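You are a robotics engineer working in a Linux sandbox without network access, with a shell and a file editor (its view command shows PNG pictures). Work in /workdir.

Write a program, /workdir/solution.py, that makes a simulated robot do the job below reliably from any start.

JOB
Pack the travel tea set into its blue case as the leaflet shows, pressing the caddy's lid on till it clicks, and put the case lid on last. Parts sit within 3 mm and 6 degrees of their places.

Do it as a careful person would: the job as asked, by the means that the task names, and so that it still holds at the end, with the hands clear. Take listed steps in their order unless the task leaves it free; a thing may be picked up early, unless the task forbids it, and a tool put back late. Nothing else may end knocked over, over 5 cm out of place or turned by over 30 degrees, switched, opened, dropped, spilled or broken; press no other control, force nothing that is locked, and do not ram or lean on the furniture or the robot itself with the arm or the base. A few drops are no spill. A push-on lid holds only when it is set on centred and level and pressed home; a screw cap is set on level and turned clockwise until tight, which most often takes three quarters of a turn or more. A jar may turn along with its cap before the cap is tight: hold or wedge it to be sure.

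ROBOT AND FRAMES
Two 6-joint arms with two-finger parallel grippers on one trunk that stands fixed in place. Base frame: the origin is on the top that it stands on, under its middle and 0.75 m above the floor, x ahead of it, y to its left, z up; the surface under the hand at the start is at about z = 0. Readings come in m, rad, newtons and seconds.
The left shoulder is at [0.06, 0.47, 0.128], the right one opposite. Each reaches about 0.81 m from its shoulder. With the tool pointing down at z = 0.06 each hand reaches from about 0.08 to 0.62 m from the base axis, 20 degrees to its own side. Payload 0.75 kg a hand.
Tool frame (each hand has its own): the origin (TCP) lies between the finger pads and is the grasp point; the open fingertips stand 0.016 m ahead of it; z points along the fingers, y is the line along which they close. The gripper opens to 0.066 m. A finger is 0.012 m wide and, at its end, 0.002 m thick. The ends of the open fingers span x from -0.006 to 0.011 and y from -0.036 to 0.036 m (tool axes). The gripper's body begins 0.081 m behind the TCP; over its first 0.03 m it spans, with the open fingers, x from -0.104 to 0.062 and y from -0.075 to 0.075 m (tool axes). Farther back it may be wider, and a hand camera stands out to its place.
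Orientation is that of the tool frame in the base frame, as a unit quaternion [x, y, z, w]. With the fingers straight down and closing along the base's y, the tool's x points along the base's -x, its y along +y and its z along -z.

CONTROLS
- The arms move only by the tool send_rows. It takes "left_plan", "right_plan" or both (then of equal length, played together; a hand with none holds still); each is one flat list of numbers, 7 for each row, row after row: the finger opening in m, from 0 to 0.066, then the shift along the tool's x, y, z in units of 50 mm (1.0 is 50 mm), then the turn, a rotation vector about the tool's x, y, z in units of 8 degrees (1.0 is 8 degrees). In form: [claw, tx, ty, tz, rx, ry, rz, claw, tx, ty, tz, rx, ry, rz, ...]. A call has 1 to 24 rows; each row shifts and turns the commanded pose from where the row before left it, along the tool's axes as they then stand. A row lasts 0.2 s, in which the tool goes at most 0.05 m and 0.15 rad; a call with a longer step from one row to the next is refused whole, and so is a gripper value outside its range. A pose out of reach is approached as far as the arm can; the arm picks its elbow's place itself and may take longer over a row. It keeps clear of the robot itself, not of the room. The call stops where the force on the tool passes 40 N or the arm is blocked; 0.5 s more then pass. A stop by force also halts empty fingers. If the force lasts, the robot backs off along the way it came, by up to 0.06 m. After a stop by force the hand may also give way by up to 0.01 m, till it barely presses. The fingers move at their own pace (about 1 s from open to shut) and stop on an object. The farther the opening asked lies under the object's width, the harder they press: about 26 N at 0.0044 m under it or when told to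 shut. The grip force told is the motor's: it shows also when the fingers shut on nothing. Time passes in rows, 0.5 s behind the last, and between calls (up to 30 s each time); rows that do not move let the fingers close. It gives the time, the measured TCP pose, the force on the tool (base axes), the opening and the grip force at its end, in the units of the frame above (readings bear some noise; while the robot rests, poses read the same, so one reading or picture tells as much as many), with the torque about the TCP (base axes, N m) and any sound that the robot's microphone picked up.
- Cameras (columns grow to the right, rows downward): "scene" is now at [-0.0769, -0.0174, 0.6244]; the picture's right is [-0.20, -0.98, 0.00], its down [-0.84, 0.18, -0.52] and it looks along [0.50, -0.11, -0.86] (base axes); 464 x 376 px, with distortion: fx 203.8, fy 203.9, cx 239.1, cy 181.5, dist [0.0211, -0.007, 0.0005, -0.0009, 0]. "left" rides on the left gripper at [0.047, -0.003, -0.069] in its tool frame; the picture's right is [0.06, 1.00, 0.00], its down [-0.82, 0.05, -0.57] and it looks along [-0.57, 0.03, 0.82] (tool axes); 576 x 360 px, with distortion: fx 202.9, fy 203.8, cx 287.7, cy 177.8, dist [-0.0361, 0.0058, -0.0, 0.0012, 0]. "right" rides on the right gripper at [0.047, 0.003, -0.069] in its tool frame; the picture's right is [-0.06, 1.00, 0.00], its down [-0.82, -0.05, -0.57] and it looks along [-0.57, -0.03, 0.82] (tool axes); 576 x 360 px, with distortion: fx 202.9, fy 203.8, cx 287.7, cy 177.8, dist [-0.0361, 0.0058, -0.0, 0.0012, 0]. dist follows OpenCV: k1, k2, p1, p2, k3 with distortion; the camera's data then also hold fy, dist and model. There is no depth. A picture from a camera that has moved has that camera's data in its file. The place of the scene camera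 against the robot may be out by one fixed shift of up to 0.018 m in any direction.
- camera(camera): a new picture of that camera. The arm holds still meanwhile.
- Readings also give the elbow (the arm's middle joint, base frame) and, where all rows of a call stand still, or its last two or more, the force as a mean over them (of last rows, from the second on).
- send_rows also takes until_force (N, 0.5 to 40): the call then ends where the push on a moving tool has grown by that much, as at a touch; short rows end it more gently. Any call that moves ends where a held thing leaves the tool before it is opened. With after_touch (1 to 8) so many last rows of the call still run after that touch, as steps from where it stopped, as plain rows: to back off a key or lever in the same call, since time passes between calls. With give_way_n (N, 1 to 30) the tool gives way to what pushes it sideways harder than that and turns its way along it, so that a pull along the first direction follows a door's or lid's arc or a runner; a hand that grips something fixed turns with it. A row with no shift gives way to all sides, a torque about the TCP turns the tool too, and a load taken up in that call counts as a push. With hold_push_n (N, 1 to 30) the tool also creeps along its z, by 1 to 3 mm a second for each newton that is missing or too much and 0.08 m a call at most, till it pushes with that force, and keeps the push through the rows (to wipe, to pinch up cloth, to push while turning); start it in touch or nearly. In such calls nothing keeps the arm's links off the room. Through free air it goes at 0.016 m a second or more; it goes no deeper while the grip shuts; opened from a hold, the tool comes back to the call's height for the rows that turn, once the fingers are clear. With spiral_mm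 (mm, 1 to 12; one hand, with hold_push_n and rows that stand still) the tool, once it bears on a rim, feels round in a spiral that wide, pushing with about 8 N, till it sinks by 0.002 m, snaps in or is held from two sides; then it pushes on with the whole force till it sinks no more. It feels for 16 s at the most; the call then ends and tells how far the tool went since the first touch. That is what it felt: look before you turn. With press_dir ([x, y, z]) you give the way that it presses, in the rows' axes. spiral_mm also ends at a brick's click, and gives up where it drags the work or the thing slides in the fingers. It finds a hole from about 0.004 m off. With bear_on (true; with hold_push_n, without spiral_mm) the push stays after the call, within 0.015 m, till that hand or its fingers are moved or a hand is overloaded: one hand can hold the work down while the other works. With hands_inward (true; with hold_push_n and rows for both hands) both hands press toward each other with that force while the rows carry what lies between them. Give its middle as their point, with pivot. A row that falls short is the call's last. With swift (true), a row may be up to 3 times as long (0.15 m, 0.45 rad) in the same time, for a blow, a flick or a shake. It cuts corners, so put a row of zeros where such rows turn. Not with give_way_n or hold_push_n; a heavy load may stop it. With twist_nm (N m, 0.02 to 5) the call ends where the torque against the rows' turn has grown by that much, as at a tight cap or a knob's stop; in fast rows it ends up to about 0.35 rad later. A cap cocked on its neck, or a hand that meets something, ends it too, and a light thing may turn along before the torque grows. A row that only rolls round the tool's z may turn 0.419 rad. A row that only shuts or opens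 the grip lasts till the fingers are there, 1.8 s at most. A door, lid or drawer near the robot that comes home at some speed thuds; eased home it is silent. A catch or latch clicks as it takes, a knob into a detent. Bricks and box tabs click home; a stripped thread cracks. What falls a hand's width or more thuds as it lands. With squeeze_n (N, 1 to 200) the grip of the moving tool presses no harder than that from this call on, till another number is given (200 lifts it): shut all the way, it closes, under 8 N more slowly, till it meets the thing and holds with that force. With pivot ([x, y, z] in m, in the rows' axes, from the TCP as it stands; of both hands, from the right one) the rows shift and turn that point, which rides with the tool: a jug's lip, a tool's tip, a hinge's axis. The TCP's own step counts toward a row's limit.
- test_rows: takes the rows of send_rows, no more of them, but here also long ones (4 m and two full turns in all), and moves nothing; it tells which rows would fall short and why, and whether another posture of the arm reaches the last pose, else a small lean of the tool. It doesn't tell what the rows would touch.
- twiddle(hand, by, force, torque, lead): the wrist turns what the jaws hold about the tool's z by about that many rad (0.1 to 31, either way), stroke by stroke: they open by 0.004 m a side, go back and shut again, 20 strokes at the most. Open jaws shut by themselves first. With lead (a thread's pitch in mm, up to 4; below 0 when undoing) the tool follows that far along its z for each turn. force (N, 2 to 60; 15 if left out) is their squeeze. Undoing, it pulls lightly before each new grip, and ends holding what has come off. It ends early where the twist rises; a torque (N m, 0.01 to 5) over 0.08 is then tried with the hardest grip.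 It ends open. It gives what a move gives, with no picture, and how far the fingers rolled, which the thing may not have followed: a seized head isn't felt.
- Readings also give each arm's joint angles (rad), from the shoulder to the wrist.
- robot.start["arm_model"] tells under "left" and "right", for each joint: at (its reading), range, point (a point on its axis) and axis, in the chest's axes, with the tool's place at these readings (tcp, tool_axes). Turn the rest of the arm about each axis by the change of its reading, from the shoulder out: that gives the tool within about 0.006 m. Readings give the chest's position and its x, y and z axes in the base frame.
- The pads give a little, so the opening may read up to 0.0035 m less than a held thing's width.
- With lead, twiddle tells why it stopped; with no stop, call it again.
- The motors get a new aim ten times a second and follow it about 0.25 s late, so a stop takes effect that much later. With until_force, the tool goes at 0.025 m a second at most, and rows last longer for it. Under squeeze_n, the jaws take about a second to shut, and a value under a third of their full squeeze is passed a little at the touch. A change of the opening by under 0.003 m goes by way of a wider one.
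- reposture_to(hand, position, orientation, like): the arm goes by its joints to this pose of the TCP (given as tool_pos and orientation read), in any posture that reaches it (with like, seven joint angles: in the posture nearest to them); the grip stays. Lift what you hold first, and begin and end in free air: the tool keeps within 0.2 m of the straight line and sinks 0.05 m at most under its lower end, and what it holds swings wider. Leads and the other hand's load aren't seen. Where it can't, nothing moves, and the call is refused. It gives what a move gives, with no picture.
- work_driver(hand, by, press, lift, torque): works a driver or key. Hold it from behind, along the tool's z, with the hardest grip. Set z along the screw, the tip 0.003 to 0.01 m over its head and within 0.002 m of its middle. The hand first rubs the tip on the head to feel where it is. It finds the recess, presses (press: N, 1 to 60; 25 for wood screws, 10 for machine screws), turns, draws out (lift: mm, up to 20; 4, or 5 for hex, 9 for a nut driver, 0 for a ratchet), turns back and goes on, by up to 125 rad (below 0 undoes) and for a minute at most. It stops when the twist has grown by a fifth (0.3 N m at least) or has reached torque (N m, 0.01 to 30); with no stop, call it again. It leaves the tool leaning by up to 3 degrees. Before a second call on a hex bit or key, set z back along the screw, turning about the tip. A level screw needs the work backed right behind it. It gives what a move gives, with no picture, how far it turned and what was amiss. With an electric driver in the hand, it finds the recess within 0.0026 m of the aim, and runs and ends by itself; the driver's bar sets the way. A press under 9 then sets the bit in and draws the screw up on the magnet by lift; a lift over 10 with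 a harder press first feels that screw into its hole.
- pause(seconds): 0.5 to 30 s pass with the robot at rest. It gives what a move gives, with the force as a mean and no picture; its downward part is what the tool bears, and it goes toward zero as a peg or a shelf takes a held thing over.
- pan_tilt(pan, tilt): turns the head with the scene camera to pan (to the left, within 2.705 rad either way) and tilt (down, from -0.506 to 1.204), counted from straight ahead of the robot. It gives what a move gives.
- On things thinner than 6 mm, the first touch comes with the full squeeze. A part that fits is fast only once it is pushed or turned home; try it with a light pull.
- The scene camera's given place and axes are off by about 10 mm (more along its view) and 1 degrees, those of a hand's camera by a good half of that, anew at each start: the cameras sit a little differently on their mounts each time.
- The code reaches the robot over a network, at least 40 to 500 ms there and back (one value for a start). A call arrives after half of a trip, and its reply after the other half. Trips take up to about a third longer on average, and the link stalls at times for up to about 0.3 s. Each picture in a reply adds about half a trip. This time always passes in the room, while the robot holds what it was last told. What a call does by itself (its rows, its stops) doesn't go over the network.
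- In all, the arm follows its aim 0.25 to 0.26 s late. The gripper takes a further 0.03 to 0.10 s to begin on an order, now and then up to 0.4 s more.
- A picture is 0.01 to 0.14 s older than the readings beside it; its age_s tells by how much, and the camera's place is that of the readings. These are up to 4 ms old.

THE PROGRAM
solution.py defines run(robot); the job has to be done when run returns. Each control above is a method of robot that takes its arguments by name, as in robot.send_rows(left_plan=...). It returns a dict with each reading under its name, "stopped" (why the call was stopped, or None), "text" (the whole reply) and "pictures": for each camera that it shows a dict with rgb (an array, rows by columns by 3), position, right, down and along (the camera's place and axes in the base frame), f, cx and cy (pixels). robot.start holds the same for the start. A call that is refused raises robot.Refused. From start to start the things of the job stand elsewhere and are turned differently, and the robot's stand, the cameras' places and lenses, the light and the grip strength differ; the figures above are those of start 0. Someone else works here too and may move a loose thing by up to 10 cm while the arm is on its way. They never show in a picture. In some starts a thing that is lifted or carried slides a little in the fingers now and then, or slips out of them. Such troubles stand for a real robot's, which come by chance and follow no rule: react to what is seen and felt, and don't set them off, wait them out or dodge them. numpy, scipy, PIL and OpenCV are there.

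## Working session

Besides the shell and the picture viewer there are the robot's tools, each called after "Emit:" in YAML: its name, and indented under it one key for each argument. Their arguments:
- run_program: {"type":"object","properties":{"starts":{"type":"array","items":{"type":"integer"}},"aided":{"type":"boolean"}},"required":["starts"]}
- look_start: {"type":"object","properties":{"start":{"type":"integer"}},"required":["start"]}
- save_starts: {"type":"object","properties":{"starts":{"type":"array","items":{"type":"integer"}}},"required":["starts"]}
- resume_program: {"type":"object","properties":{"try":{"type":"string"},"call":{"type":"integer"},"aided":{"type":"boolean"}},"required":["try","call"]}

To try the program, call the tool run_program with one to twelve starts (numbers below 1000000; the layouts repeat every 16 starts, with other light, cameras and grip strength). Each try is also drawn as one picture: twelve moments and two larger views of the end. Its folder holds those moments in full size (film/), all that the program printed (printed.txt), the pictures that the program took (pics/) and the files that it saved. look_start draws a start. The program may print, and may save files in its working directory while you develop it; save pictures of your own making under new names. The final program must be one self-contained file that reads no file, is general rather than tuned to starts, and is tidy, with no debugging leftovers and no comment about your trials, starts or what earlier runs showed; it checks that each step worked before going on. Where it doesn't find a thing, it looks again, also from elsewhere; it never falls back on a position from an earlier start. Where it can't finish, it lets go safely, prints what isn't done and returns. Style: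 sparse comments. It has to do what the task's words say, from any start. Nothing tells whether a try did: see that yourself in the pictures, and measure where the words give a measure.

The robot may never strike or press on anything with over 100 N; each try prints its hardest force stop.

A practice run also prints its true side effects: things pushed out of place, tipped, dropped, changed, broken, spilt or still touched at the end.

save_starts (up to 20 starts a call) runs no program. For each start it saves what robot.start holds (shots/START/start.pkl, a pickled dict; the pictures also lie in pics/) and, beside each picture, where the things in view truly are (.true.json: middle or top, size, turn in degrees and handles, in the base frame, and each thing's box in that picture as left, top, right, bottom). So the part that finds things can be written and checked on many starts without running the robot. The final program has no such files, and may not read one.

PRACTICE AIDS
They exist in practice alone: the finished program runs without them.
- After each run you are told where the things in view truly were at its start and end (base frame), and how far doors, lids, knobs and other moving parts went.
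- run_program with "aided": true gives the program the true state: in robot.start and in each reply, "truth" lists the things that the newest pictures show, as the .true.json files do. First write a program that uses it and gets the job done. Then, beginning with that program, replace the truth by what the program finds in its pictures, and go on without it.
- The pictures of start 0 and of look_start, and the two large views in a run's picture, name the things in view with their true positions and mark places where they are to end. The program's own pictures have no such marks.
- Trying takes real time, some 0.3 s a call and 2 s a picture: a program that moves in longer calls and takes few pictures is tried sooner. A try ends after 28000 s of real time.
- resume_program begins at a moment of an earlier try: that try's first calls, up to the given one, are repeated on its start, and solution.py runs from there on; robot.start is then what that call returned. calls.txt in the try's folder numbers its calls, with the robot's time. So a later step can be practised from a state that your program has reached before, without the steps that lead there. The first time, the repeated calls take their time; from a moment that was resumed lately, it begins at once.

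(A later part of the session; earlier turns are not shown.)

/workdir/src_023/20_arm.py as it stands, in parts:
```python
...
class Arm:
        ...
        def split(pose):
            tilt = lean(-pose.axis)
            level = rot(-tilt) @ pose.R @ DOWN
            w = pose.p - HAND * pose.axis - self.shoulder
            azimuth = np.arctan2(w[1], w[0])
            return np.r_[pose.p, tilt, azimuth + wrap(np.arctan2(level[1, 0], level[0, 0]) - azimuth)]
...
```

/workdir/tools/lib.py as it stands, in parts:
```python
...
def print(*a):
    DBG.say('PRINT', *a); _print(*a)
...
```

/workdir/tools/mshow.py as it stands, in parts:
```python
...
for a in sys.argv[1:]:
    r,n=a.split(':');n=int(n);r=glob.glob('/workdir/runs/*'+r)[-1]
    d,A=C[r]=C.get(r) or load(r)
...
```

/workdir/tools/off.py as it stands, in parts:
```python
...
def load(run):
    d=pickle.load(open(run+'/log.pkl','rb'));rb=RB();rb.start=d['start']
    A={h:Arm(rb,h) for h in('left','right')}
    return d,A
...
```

Emit:
run_program:
  starts: [1016,1017,1018,1019,1020,1021,1022,1023]

```text
start 1016: the program ran to its end; ended at 732 s after 450 calls; force stops 0; side effects: none; picture: runs/023_start1016/film.png
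truly, at the start (base frame, m): green tea cup middle [0.346, 0.329, 0.02], turned -34.0 degrees; green tea cup middle [0.144, 0.055, 0.026], turned -12.0 degrees; green tea cup middle [0.215, 0.095, 0.029], turned -90.0 degrees; green tea cup middle [0.14, -0.045, 0.025], turned -117.0 degrees; green travel teapot middle [0.385, 0.248, 0.037], turned -90.0 degrees; steel tea strainer middle [0.385, 0.175, 0.033], turned -90.0 degrees; green teapot lid middle [0.281, 0.184, 0.023], turned -154.0 degrees; red tea caddy middle [0.103, 0.197, 0.022], turned -98.0 degrees; blue case lid middle [0.298, -0.269, 0.069], turned 112.0 degrees; gold caddy lid middle [0.223, 0.013, 0.017], turned 115.0 degrees; tea set case middle [0.35, 0.01, 0.023], turned -90.0 degrees; tea set work board middle [0.3, -0.02, 0.005], turned -90.0 degrees; tea set leaflet middle [0.552, -0.01, 0.133], turned -90.0 degrees; wooden bead middle [0.243, 0.33, 0.021], turned 10.0 degrees; wooden bead middle [0.251, 0.343, 0.021], turned 135.0 degrees; wooden bead middle [0.229, 0.337, 0.021], turned -14.0 degrees
truly, at the end (base frame, m): blue case lid middle [0.35, 0.01, 0.087], turned 90.0 degrees; case lid middle [0.234, 0.381, 0.029], turned to -0.0 degrees (shut 0.0, open 170.0); wooden bead middle [0.214, 0.378, 0.021], turned -175.0 degrees; wooden bead middle [0.228, 0.371, 0.021], turned -150.0 degrees; wooden bead middle [0.195, 0.371, 0.021], turned 35.0 degrees; wooden bead middle [0.242, 0.364, 0.021], turned -125.0 degrees; wooden bead middle [0.186, 0.358, 0.021], turned -90.0 degrees; wooden bead middle [0.2, 0.351, 0.021], turned -65.0 degrees; bead case middle [0.234, 0.381, 0.021], turned -117.0 degrees; upper notebook cover middle [0.287, 0.413, 0.014], turned to -0.0 degrees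 (shut 0.0, open 178.0); notebook middle [0.287, 0.413, 0.01], turned -72.0 degrees; scribble pad middle [0.245, -0.45, 0.004], turned -98.0 degrees; lower notebook cover middle [0.286, 0.411, 0.007], turned to -0.0 degrees (shut 0.0, open 178.0); notebook middle [0.286, 0.411, 0.003], turned -73.0 degrees; tissue roll middle [0.409, 0.532, 0.05], turned -82.0 degrees; marker cap middle [0.484, 0.464, 0.06], turned -168.0 degrees
truly, parts that move: case lid turns from 0 (shut) to 170 (open) degrees: -0 at the start, -0 to -0 on the way, -0 at the end; upper notebook cover turns from 0 (shut) to 178 (open) degrees: -0 at the start, -0 to -0 on the way, -0 at the end; lower notebook cover turns from 0 (shut) to 178 (open) degrees: -0 at the start, -0 to -0 on the way, -0 at the end
The tea set is packed.

start 1017: the program ran to its end; ended at 527 s after 395 calls; force stops 0; side effects: none; picture: runs/023_start1017/film.png
truly, at the start (base frame, m): green tea cup middle [0.143, 0.214, 0.026], turned -51.0 degrees; green tea cup middle [0.101, -0.113, 0.02], turned 9.0 degrees; green tea cup middle [0.217, -0.07, 0.029], turned -111.0 degrees; green tea cup middle [0.266, 0.128, 0.029], turned -98.0 degrees; green travel teapot middle [0.385, 0.198, 0.037], turned -90.0 degrees; steel tea strainer middle [0.385, 0.125, 0.033], turned -90.0 degrees; green teapot lid middle [0.3, 0.205, 0.023], turned -90.0 degrees; red tea caddy middle [0.128, 0.1, 0.031], turned -103.0 degrees; blue case lid middle [0.317, -0.302, 0.069], turned -79.0 degrees; gold caddy lid middle [0.141, -0.038, 0.013], turned 29.0 degrees; tea set case middle [0.35, -0.04, 0.023], turned -90.0 degrees; tea set work board middle [0.3, -0.07, 0.005], turned -90.0 degrees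; tea set leaflet middle [0.552, -0.06, 0.133], turned -90.0 degrees; case lid middle [0.234, 0.331, 0.029], turned to -0.0 degrees (shut 0.0, open 170.0); blue jumbo whiteboard marker middle [0.489, 0.366, 0.043], turned -168.0 degrees; plastic spatula middle [0.479, 0.357, 0.033], turned -149.0 degrees
truly, at the end (base frame, m): blue case lid middle [0.35, -0.04, 0.087], turned -90.0 degrees; case lid middle [0.234, 0.331, 0.029], turned to -0.0 degrees (shut 0.0, open 170.0); bead case middle [0.234, 0.331, 0.021], turned -117.0 degrees; upper notebook cover middle [0.287, 0.363, 0.014], turned to -0.0 degrees (shut 0.0, open 178.0); notebook middle [0.287, 0.363, 0.01], turned -72.0 degrees; lower notebook cover middle [0.285, 0.361, 0.007], turned to -0.0 degrees (shut 0.0, open 178.0); notebook middle [0.285, 0.361, 0.003], turned -73.0 degrees; scribble pad middle [0.245, -0.5, 0.004], turned -98.0 degrees; tissue roll middle [0.409, 0.482, 0.05], turned -82.0 degrees; marker cap middle [0.484, 0.414, 0.06], turned -168.0 degrees; marker cap middle [0.5, 0.42, 0.05], turned -160.0 degrees; blue jumbo whiteboard marker middle [0.489, 0.366, 0.043], turned -168.0 degrees; plastic spatula middle [0.479, 0.357, 0.033], turned -149.0 degrees; marker cap middle [0.479, 0.351, 0.017], turned -87.0 degrees; blue pocket whiteboard marker middle [0.505, 0.378, 0.039], turned -160.0 degrees; black pocket whiteboard marker middle [0.511, 0.39, 0.016], turned -89.0 degrees
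truly, parts that move: case lid turns from 0 (shut) to 170 (open) degrees: -0 at the start, -0 to -0 on the way, -0 at the end; upper notebook cover turns from 0 (shut) to 178 (open) degrees: -0 at the start, -0 to -0 on the way, -0 at the end; lower notebook cover turns from 0 (shut) to 178 (open) degrees: -0 at the start, -0 to -0 on the way, -0 at the end
The tea set is packed.

start 1018: the program ran to its end; ended at 1223 s after 717 calls; force stops 0; side effects: none; picture: runs/023_start1018/film.png
truly, at the start (base frame, m): green tea cup middle [0.157, 0.164, 0.029], turned -66.0 degrees; green tea cup middle [0.201, 0.085, 0.029], turned -23.0 degrees; green tea cup middle [0.089, -0.131, 0.02], turned -22.0 degrees; green tea cup middle [0.29, 0.101, 0.029], turned 31.0 degrees; green travel teapot middle [0.377, 0.207, 0.036], turned -84.0 degrees; steel tea strainer middle [0.385, 0.075, 0.033], turned -90.0 degrees; green teapot lid middle [0.22, -0.01, 0.023], turned 134.0 degrees; red tea caddy middle [0.128, 0.079, 0.031], turned -71.0 degrees; blue case lid middle [0.291, -0.42, 0.069], turned -173.0 degrees; gold caddy lid middle [0.118, -0.031, 0.008], turned -143.0 degrees; tea set case middle [0.35, -0.09, 0.023], turned -90.0 degrees; wooden bead middle [0.243, 0.23, 0.021], turned 10.0 degrees; wooden bead middle [0.251, 0.243, 0.021], turned 135.0 degrees; wooden bead middle [0.229, 0.237, 0.021], turned -14.0 degrees; wooden bead middle [0.257, 0.257, 0.021], turned -100.0 degrees; wooden bead middle [0.238, 0.25, 0.021], turned 109.0 degrees
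truly, at the end (base frame, m): green tea cup middle [0.314, -0.022, 0.037], turned -66.0 degrees; green tea cup middle [0.315, -0.09, 0.037], turned -23.0 degrees; green tea cup middle [0.388, -0.092, 0.037], turned -22.0 degrees; green tea cup middle [0.314, -0.157, 0.037], turned 47.0 degrees; green travel teapot middle [0.38, -0.024, 0.066], turned -172.0 degrees; steel tea strainer middle [0.381, -0.008, 0.062], turned -178.0 degrees; green teapot lid middle [0.381, 0.063, 0.023], turned -102.0 degrees; red tea caddy middle [0.386, -0.152, 0.055], turned -102.0 degrees; blue case lid middle [0.314, -0.417, 0.069], turned -173.0 degrees; gold caddy lid middle [0.386, -0.143, 0.082], turned 25.0 degrees; case lid middle [0.234, 0.281, 0.029], turned to -0.0 degrees (shut 0.0, open 170.0); wooden bead middle [0.2, 0.285, 0.021], turned 160.0 degrees; wooden bead middle [0.214, 0.278, 0.021], turned -175.0 degrees; bead case middle [0.234, 0.281, 0.021], turned -117.0 degrees; upper notebook cover middle [0.287, 0.313, 0.014], turned to -0.0 degrees (shut 0.0, open 178.0); wooden bead middle [0.228, 0.271, 0.021], turned -150.0 degrees
truly, parts that move: case lid turns from 0 (shut) to 170 (open) degrees: -0 at the start, -0 to -0 on the way, -0 at the end; upper notebook cover turns from 0 (shut) to 178 (open) degrees: -0 at the start, -0 to -0 on the way, -0 at the end; lower notebook cover turns from 0 (shut) to 178 (open) degrees: -0 at the start, -0 to -0 on the way, -0 at the end
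the teapot is not where it was
the teapot is not where it was
the case lid has shifted too far in the fingers
the caddy lid is no longer seen in its place
the caddy lid is no longer seen in its place
the caddy lid is no longer seen in its place
the caddy lid is no longer seen in its place
the caddy lid is no longer seen in its place
the caddy lid is no longer seen in its place
the caddy lid is no longer seen in its place
the caddy lid is no longer seen in its place
the caddy lid is no longer seen in its place
the caddy lid is no longer seen in its place
the teapot lid is no longer seen in its place
the teapot lid is not where it was
the teapot lid is not to be found
the teapot lid is not to be found
Not packed: teapot lid, case lid

start 1019: the program ran to its end; ended at 562 s after 393 calls; force stops 0; side effects: none; picture: runs/023_start1019/film.png
truly, at the start (base frame, m): green tea cup middle [0.125, -0.015, 0.02], turned 39.0 degrees; green tea cup middle [0.127, 0.239, 0.02], turned 108.0 degrees; green tea cup middle [0.2, -0.013, 0.029], turned -100.0 degrees; green tea cup middle [0.364, 0.334, 0.02], turned -45.0 degrees; green travel teapot middle [0.251, 0.223, 0.037], turned 159.0 degrees; steel tea strainer middle [0.401, 0.191, 0.033], turned -68.0 degrees; green teapot lid middle [0.141, 0.092, 0.019], turned 103.0 degrees; red tea caddy middle [0.346, -0.144, 0.04], turned 127.0 degrees; blue case lid middle [0.311, -0.312, 0.069], turned -30.0 degrees; gold caddy lid middle [0.142, -0.109, 0.013], turned 64.0 degrees; tea set case middle [0.35, 0.01, 0.023], turned -90.0 degrees; tea set work board middle [0.3, -0.02, 0.005], turned -90.0 degrees; tea set leaflet middle [0.552, -0.01, 0.133], turned -90.0 degrees; wooden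 bead middle [0.243, 0.33, 0.021], turned 10.0 degrees; wooden bead middle [0.251, 0.343, 0.021], turned 135.0 degrees; wooden bead middle [0.257, 0.357, 0.021], turned -100.0 degrees
truly, at the end (base frame, m): blue case lid middle [0.351, 0.01, 0.087], turned 90.0 degrees; case lid middle [0.234, 0.381, 0.029], turned to -0.0 degrees (shut 0.0, open 170.0); bead case middle [0.234, 0.381, 0.021], turned -117.0 degrees; upper notebook cover middle [0.287, 0.413, 0.014], turned to -0.0 degrees (shut 0.0, open 178.0); notebook middle [0.287, 0.413, 0.01], turned -72.0 degrees; lower notebook cover middle [0.286, 0.411, 0.007], turned to -0.0 degrees (shut 0.0, open 178.0); scribble pad middle [0.245, -0.45, 0.004], turned -98.0 degrees; notebook middle [0.286, 0.411, 0.003], turned -73.0 degrees; tissue roll middle [0.409, 0.532, 0.05], turned -82.0 degrees; marker cap middle [0.484, 0.464, 0.06], turned -168.0 degrees; plastic spatula middle [0.479, 0.407, 0.033], turned -149.0 degrees; blue jumbo whiteboard marker middle [0.489, 0.416, 0.043], turned -168.0 degrees; marker cap middle [0.479, 0.401, 0.017], turned -87.0 degrees; marker cap middle [0.5, 0.47, 0.05], turned -160.0 degrees; blue pocket whiteboard marker middle [0.505, 0.428, 0.039], turned -160.0 degrees; black pocket whiteboard marker middle [0.511, 0.44, 0.016], turned -89.0 degrees
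truly, parts that move: case lid turns from 0 (shut) to 170 (open) degrees: -0 at the start, -0 to -0 on the way, -0 at the end; upper notebook cover turns from 0 (shut) to 178 (open) degrees: -0 at the start, -0 to -0 on the way, -0 at the end; lower notebook cover turns from 0 (shut) to 178 (open) degrees: -0 at the start, -0 to -0 on the way, -0 at the end
The tea set is packed.

start 1020: the program ran to its end; ended at 538 s after 409 calls; force stops 0; side effects: none; picture: runs/023_start1020/film.png
truly, at the start (base frame, m): green tea cup middle [0.23, 0.195, 0.029], turned 35.0 degrees; green tea cup middle [0.141, 0.049, 0.025], turned -42.0 degrees; green tea cup middle [0.137, 0.133, 0.024], turned 58.0 degrees; green tea cup middle [0.359, 0.111, 0.029], turned 169.0 degrees; green travel teapot middle [0.456, 0.208, 0.035], turned 162.0 degrees; steel tea strainer middle [0.086, -0.095, 0.024], turned 9.0 degrees; green teapot lid middle [0.35, 0.258, 0.02], turned 168.0 degrees; red tea caddy middle [0.358, -0.205, 0.04], turned -13.0 degrees; blue case lid middle [0.316, -0.357, 0.069], turned 163.0 degrees; gold caddy lid middle [0.234, -0.103, 0.017], turned -2.0 degrees; wooden bead middle [0.251, 0.293, 0.021], turned 135.0 degrees; wooden bead middle [0.243, 0.28, 0.021], turned 10.0 degrees; wooden bead middle [0.257, 0.307, 0.021], turned -100.0 degrees; tea set case middle [0.35, -0.04, 0.023], turned -90.0 degrees; wooden bead middle [0.238, 0.3, 0.021], turned 109.0 degrees; wooden bead middle [0.242, 0.314, 0.021], turned -125.0 degrees
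truly, at the end (base frame, m): blue case lid middle [0.35, -0.04, 0.087], turned -90.0 degrees; case lid middle [0.234, 0.331, 0.029], turned to -0.0 degrees (shut 0.0, open 170.0); bead case middle [0.234, 0.331, 0.021], turned -117.0 degrees; upper notebook cover middle [0.287, 0.363, 0.014], turned to -0.0 degrees (shut 0.0, open 178.0); notebook middle [0.287, 0.363, 0.01], turned -72.0 degrees; lower notebook cover middle [0.286, 0.361, 0.007], turned to -0.0 degrees (shut 0.0, open 178.0); notebook middle [0.286, 0.361, 0.003], turned -73.0 degrees; scribble pad middle [0.245, -0.5, 0.004], turned -98.0 degrees; tissue roll middle [0.409, 0.482, 0.05], turned -82.0 degrees; marker cap middle [0.484, 0.414, 0.06], turned -168.0 degrees; blue jumbo whiteboard marker middle [0.489, 0.366, 0.043], turned -168.0 degrees; plastic spatula middle [0.479, 0.357, 0.033], turned -149.0 degrees; marker cap middle [0.479, 0.351, 0.017], turned -87.0 degrees; blue pocket whiteboard marker middle [0.505, 0.378, 0.039], turned -160.0 degrees; black pocket whiteboard marker middle [0.511, 0.39, 0.016], turned -89.0 degrees; plastic bowl middle [0.517, 0.375, 0.035], turned -90.0 degrees
truly, parts that move: case lid turns from 0 (shut) to 170 (open) degrees: -0 at the start, -0 to -0 on the way, -0 at the end; upper notebook cover turns from 0 (shut) to 178 (open) degrees: -0 at the start, -0 to -0 on the way, -0 at the end; round key a slides from 0 (shut) to 1 (open) mm: -0 at the start, -0 to -0 on the way, -0 at the end; lower notebook cover turns from 0 (shut) to 178 (open) degrees: -0 at the start, -0 to -0 on the way, -0 at the end
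The tea set is packed.

start 1021: the program ran to its end; ended at 549 s after 392 calls; force stops 0; side effects: none; picture: runs/023_start1021/film.png
truly, at the start (base frame, m): green tea cup middle [0.215, 0.205, 0.029], turned -90.0 degrees; green tea cup middle [0.167, 0.126, 0.029], turned -5.0 degrees; green tea cup middle [0.109, -0.085, 0.02], turned -165.0 degrees; green tea cup middle [0.099, 0.081, 0.02], turned 77.0 degrees; green travel teapot middle [0.385, 0.198, 0.037], turned -90.0 degrees; steel tea strainer middle [0.189, 0.023, 0.033], turned 9.0 degrees; green teapot lid middle [0.104, 0.204, 0.014], turned 143.0 degrees; red tea caddy middle [0.219, -0.121, 0.04], turned 176.0 degrees; blue case lid middle [0.295, -0.372, 0.069], turned 43.0 degrees; gold caddy lid middle [0.262, 0.127, 0.017], turned -120.0 degrees; wooden bead middle [0.243, 0.28, 0.021], turned 10.0 degrees; tea set case middle [0.35, -0.04, 0.023], turned -90.0 degrees; wooden bead middle [0.251, 0.293, 0.021], turned 135.0 degrees; tea set work board middle [0.3, -0.07, 0.005], turned -90.0 degrees; wooden bead middle [0.229, 0.287, 0.021], turned -14.0 degrees; wooden bead middle [0.257, 0.307, 0.021], turned -100.0 degrees
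truly, at the end (base frame, m): blue case lid middle [0.35, -0.041, 0.087], turned 90.0 degrees; case lid middle [0.234, 0.331, 0.029], turned to -0.0 degrees (shut 0.0, open 170.0); bead case middle [0.234, 0.331, 0.021], turned -117.0 degrees; wooden bead middle [0.186, 0.308, 0.021], turned -90.0 degrees; upper notebook cover middle [0.287, 0.363, 0.014], turned to -0.0 degrees (shut 0.0, open 178.0); notebook middle [0.287, 0.363, 0.01], turned -72.0 degrees; lower notebook cover middle [0.286, 0.361, 0.007], turned to -0.0 degrees (shut 0.0, open 178.0); notebook middle [0.286, 0.361, 0.003], turned -73.0 degrees; scribble pad middle [0.245, -0.5, 0.004], turned -98.0 degrees; tissue roll middle [0.409, 0.482, 0.05], turned -82.0 degrees; marker cap middle [0.484, 0.414, 0.06], turned -168.0 degrees; blue jumbo whiteboard marker middle [0.489, 0.366, 0.043], turned -168.0 degrees; plastic spatula middle [0.479, 0.357, 0.033], turned -149.0 degrees; marker cap middle [0.479, 0.351, 0.017], turned -87.0 degrees; marker cap middle [0.481, 0.37, 0.013], turned -89.0 degrees; blue pocket whiteboard marker middle [0.505, 0.378, 0.039], turned -160.0 degrees
truly, parts that move: case lid turns from 0 (shut) to 170 (open) degrees: -0 at the start, -0 to -0 on the way, -0 at the end; upper notebook cover turns from 0 (shut) to 178 (open) degrees: -0 at the start, -0 to -0 on the way, -0 at the end; lower notebook cover turns from 0 (shut) to 178 (open) degrees: -0 at the start, -0 to -0 on the way, -0 at the end
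the teapot is not where it was
The tea set is packed.

start 1022: the program ran to its end; ended at 567 s after 430 calls; force stops 0; side effects: none; picture: runs/023_start1022/film.png
truly, at the start (base frame, m): green tea cup middle [0.285, 0.198, 0.029], turned 56.0 degrees; green tea cup middle [0.215, 0.125, 0.029], turned -90.0 degrees; green tea cup middle [0.228, -0.048, 0.029], turned -132.0 degrees; green tea cup middle [0.134, 0.033, 0.024], turned 123.0 degrees; green travel teapot middle [0.38, 0.221, 0.037], turned -102.0 degrees; steel tea strainer middle [0.387, 0.113, 0.033], turned 81.0 degrees; green teapot lid middle [0.126, 0.124, 0.014], turned 85.0 degrees; red tea caddy middle [0.093, -0.127, 0.031], turned -74.0 degrees; blue case lid middle [0.27, -0.304, 0.069], turned 147.0 degrees; gold caddy lid middle [0.215, -0.12, 0.017], turned -90.0 degrees; tea set case middle [0.35, -0.04, 0.023], turned -90.0 degrees; tea set work board middle [0.3, -0.07, 0.005], turned -90.0 degrees; wooden bead middle [0.243, 0.28, 0.021], turned 10.0 degrees; tea set leaflet middle [0.552, -0.06, 0.133], turned -90.0 degrees; wooden bead middle [0.251, 0.293, 0.021], turned 135.0 degrees; wooden bead middle [0.257, 0.307, 0.021], turned -100.0 degrees
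truly, at the end (base frame, m): blue case lid middle [0.35, -0.041, 0.087], turned 90.0 degrees; case lid middle [0.234, 0.331, 0.029], turned to -0.0 degrees (shut 0.0, open 170.0); bead case middle [0.234, 0.331, 0.021], turned -117.0 degrees; upper notebook cover middle [0.287, 0.363, 0.014], turned to -0.0 degrees (shut 0.0, open 178.0); notebook middle [0.287, 0.363, 0.01], turned -72.0 degrees; lower notebook cover middle [0.286, 0.361, 0.007], turned to -0.0 degrees (shut 0.0, open 178.0); notebook middle [0.286, 0.361, 0.003], turned -73.0 degrees; scribble pad middle [0.245, -0.5, 0.004], turned -98.0 degrees; tissue roll middle [0.409, 0.482, 0.05], turned -82.0 degrees; marker cap middle [0.484, 0.414, 0.06], turned -168.0 degrees; blue jumbo whiteboard marker middle [0.489, 0.366, 0.043], turned -168.0 degrees; plastic spatula middle [0.479, 0.357, 0.033], turned -149.0 degrees; marker cap middle [0.479, 0.351, 0.017], turned -87.0 degrees; blue pocket whiteboard marker middle [0.505, 0.378, 0.039], turned -160.0 degrees; black pocket whiteboard marker middle [0.511, 0.39, 0.016], turned -89.0 degrees; plastic bowl middle [0.517, 0.375, 0.035], turned -90.0 degrees
truly, parts that move: case lid turns from 0 (shut) to 170 (open) degrees: -0 at the start, -0 to -0 on the way, -0 at the end; upper notebook cover turns from 0 (shut) to 178 (open) degrees: -0 at the start, -0 to -0 on the way, -0 at the end; lower notebook cover turns from 0 (shut) to 178 (open) degrees: -0 at the start, -0 to -0 on the way, -0 at the end
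The tea set is packed.

start 1023: the program ran to its end; ended at 598 s after 395 calls; force stops 0; side effects: none; picture: runs/023_start1023/film.png
truly, at the start (base frame, m): green tea cup middle [0.126, 0.033, 0.02], turned 29.0 degrees; green tea cup middle [0.176, 0.138, 0.029], turned -37.0 degrees; green tea cup middle [0.215, 0.045, 0.029], turned -90.0 degrees; green tea cup middle [0.298, 0.106, 0.029], turned -93.0 degrees; green travel teapot middle [0.412, 0.215, 0.037], turned -110.0 degrees; steel tea strainer middle [0.385, 0.125, 0.033], turned -90.0 degrees; green teapot lid middle [0.3, 0.205, 0.023], turned -90.0 degrees; red tea caddy middle [0.215, -0.04, 0.04], turned -90.0 degrees; blue case lid middle [0.256, -0.301, 0.069], turned 0.0 degrees; gold caddy lid middle [0.158, -0.12, 0.017], turned -44.0 degrees; tea set case middle [0.35, -0.04, 0.023], turned -90.0 degrees; tea set work board middle [0.3, -0.07, 0.005], turned -90.0 degrees; tea set leaflet middle [0.552, -0.06, 0.133], turned -90.0 degrees; wooden bead middle [0.243, 0.28, 0.021], turned 10.0 degrees; wooden bead middle [0.251, 0.293, 0.021], turned 135.0 degrees; wooden bead middle [0.229, 0.287, 0.021], turned -14.0 degrees
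truly, at the end (base frame, m): blue case lid middle [0.35, -0.039, 0.087], turned 90.0 degrees; case lid middle [0.234, 0.331, 0.029], turned to -0.0 degrees (shut 0.0, open 170.0); wooden bead middle [0.228, 0.321, 0.021], turned -150.0 degrees; bead case middle [0.234, 0.331, 0.021], turned -117.0 degrees; wooden bead middle [0.223, 0.307, 0.021], turned 85.0 degrees; upper notebook cover middle [0.287, 0.363, 0.014], turned to -0.0 degrees (shut 0.0, open 178.0); notebook middle [0.287, 0.363, 0.01], turned -72.0 degrees; wooden bead middle [0.229, 0.287, 0.021], turned -14.0 degrees; lower notebook cover middle [0.286, 0.361, 0.007], turned to -0.0 degrees (shut 0.0, open 178.0); wooden bead middle [0.243, 0.28, 0.021], turned 10.0 degrees; notebook middle [0.286, 0.361, 0.003], turned -73.0 degrees; scribble pad middle [0.245, -0.5, 0.004], turned -98.0 degrees; tissue roll middle [0.409, 0.482, 0.05], turned -82.0 degrees; marker cap middle [0.484, 0.414, 0.06], turned -168.0 degrees; marker cap middle [0.5, 0.42, 0.05], turned -160.0 degrees; blue jumbo whiteboard marker middle [0.489, 0.366, 0.043], turned -168.0 degrees
truly, parts that move: case lid turns from 0 (shut) to 170 (open) degrees: -0 at the start, -0 to -0 on the way, -0 at the end; upper notebook cover turns from 0 (shut) to 178 (open) degrees: -0 at the start, -0 to -0 on the way, -0 at the end; lower notebook cover turns from 0 (shut) to 178 (open) degrees: -0 at the start, -0 to -0 on the way, -0 at the end
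The tea set is packed.
```

```bash
cd /workdir; ls runs/023_start1018/film; python3 - <<'EOF'
import glob,json,os
for f in sorted(glob.glob('/workdir/runs/023_start1018/pics/*.json')):
    n=int(os.path.basename(f)[:3])
    if 370<n<500:
        j=json.load(open(f));print(os.path.basename(f),j['position'],j['along'])
EOF
```

```text
00_0s.png
01_42s.png
02_107s.png
03_159s.png
04_221s.png
05_280s.png
06_392s.png
07_491s.png
08_686s.png
09_948s.png
10_1058s.png
11_1223s.png
371_right.json [0.0935, 0.1093, 0.1282] [0.4534, -0.401, -0.796]
374_right.json [0.3632, -0.1176, 0.1585] [0.2688, -0.5452, -0.794]
377_right.json [0.363, -0.1186, 0.1563] [0.3048, -0.5233, -0.7959]
394_right.json [0.3624, -0.1181, 0.1959] [0.2988, -0.5252, -0.7968]
399_right.json [0.1592, -0.0207, 0.1581] [-0.5323, -0.1229, -0.8376]
401_right.json [0.1603, -0.0199, 0.1102] [-0.5371, -0.1221, -0.8346]
409_right.json [0.1597, -0.0196, 0.1028] [-0.5397, -0.1286, -0.8319]
412_right.json [0.3436, -0.1664, 0.1743] [0.5345, 0.0691, -0.8424]
417_right.json [0.3366, -0.1633, 0.1688] [0.6074, 0.0733, -0.791]
435_right.json [0.3358, -0.1692, 0.2017] [0.6218, 0.099, -0.7769]
437_right.json [0.3091, -0.1418, 0.2544] [0.423, 0.4746, -0.7719]
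440_left.json [0.1366, 0.0951, 0.1621] [0.7381, -0.6626, -0.1269]
442_right.json [0.2484, -0.4197, 0.2607] [0.5631, 0.0055, -0.8263]
444_right.json [0.248, -0.4232, 0.1949] [0.5745, 0.0117, -0.8184]
453_right.json [0.2456, -0.4224, 0.2063] [0.5704, 0.0063, -0.8214]
455_right.json [0.3451, -0.126, 0.2906] [0.072, 0.5068, -0.8591]
456_left.json [0.136, 0.093, 0.1632] [0.7362, -0.6654, -0.1237]
467_right.json [0.3407, -0.1334, 0.2395] [0.0898, 0.5667, -0.8189]
468_left.json [0.1357, 0.0925, 0.1632] [0.7355, -0.6663, -0.1231]
473_right.json [0.3446, -0.1255, 0.2374] [0.0778, 0.4689, -0.8798]
474_left.json [0.1354, 0.0923, 0.1631] [0.7353, -0.6665, -0.1229]
486_right.json [0.3424, -0.1115, 0.2308] [0.0702, 0.325, -0.9431]
487_left.json [0.1352, 0.0921, 0.163] [0.735, -0.6669, -0.1229]
492_right.json [0.3413, -0.0818, 0.241] [0.0911, 0.2181, -0.9716]
493_left.json [0.1351, 0.092, 0.1629] [0.7348, -0.667, -0.123]
```

```bash
cd /workdir && cat > tools/pics.py <<'EOF'
# pics.py run n1 n2 ...: the program's pictures, upright, in v/a.png
import sys,glob,cv2,numpy as np
r=glob.glob('/workdir/runs/*'+sys.argv[1])[-1];ims=[];cols=3
for n in sys.argv[2:]:
    f=glob.glob('%s/pics/%03d_*.png'%(r,int(n)))[0];im=cv2.imread(f)[::-1,::-1].astype(float)
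    im=np.ascontiguousarray(np.clip(im*(125/np.percentile(im,75)),0,255).astype(np.uint8));cv2.putText(im,f.split('/')[-1],(2,14),0,.5,(0,255,255),1,cv2.LINE_AA);ims.append(im)
while len(ims)%cols: ims.append(ims[0]*0)
cv2.imwrite('/workdir/v/a.png',np.vstack([np.hstack(ims[i:i+cols]) for i in range(0,len(ims),cols)]))
EOF
python3 tools/pics.py 023_start1018 437 453 455 456 467 468 473 474 487 486 492 493; sed -n '436,500p' runs/023_start1018/calls.txt | awk '{printf "%s:%s:%s ", $1,$2,substr($4,1,3)}'
```

```text
436:604.6:sen 437:605.4:sen 438:606.2:sen 439:607.0:sen 440:608.0:sen 441:609.0:sen 442:610.2:sen 443:611.4:sen 444:612.2:sen 445:613.6:sen 446:613.7:cam 447:614.2:cam 448:617.8:sen 449:618.6:sen 450:619.4:sen 451:620.2:sen 452:620.3:cam 453:620.8:cam 454:624.0:sen 455:624.8:sen 456:625.6:sen 457:626.4:sen 458:627.4:sen 459:628.4:sen 460:629.4:sen 461:630.2:sen 462:647.0:sen 463:648.5:sen 464:648.5:cam 465:649.1:cam 466:652.2:sen 467:655.5:sen 468:659.9:sen 469:660.0:cam 470:661.0:sen 471:661.8:sen 472:662.6:sen 473:663.6:sen 474:664.4:sen 475:665.4:sen 476:666.4:sen 477:667.2:sen 478:669.3:sen 479:670.9:sen 480:672.2:sen 481:675.2:sen 482:675.3:cam 483:679.9:sen 484:680.0:cam 485:685.8:sen 486:687.1:sen 487:687.2:cam 488:691.1:sen 489:691.2:cam 490:694.7:sen 491:694.8:cam 492:699.5:sen 493:701.1:sen 494:701.2:cam 495:705.9:sen 496:706.0:cam 497:710.6:sen 498:710.7:cam 499:716.5:sen 500:717.9:sen 
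```

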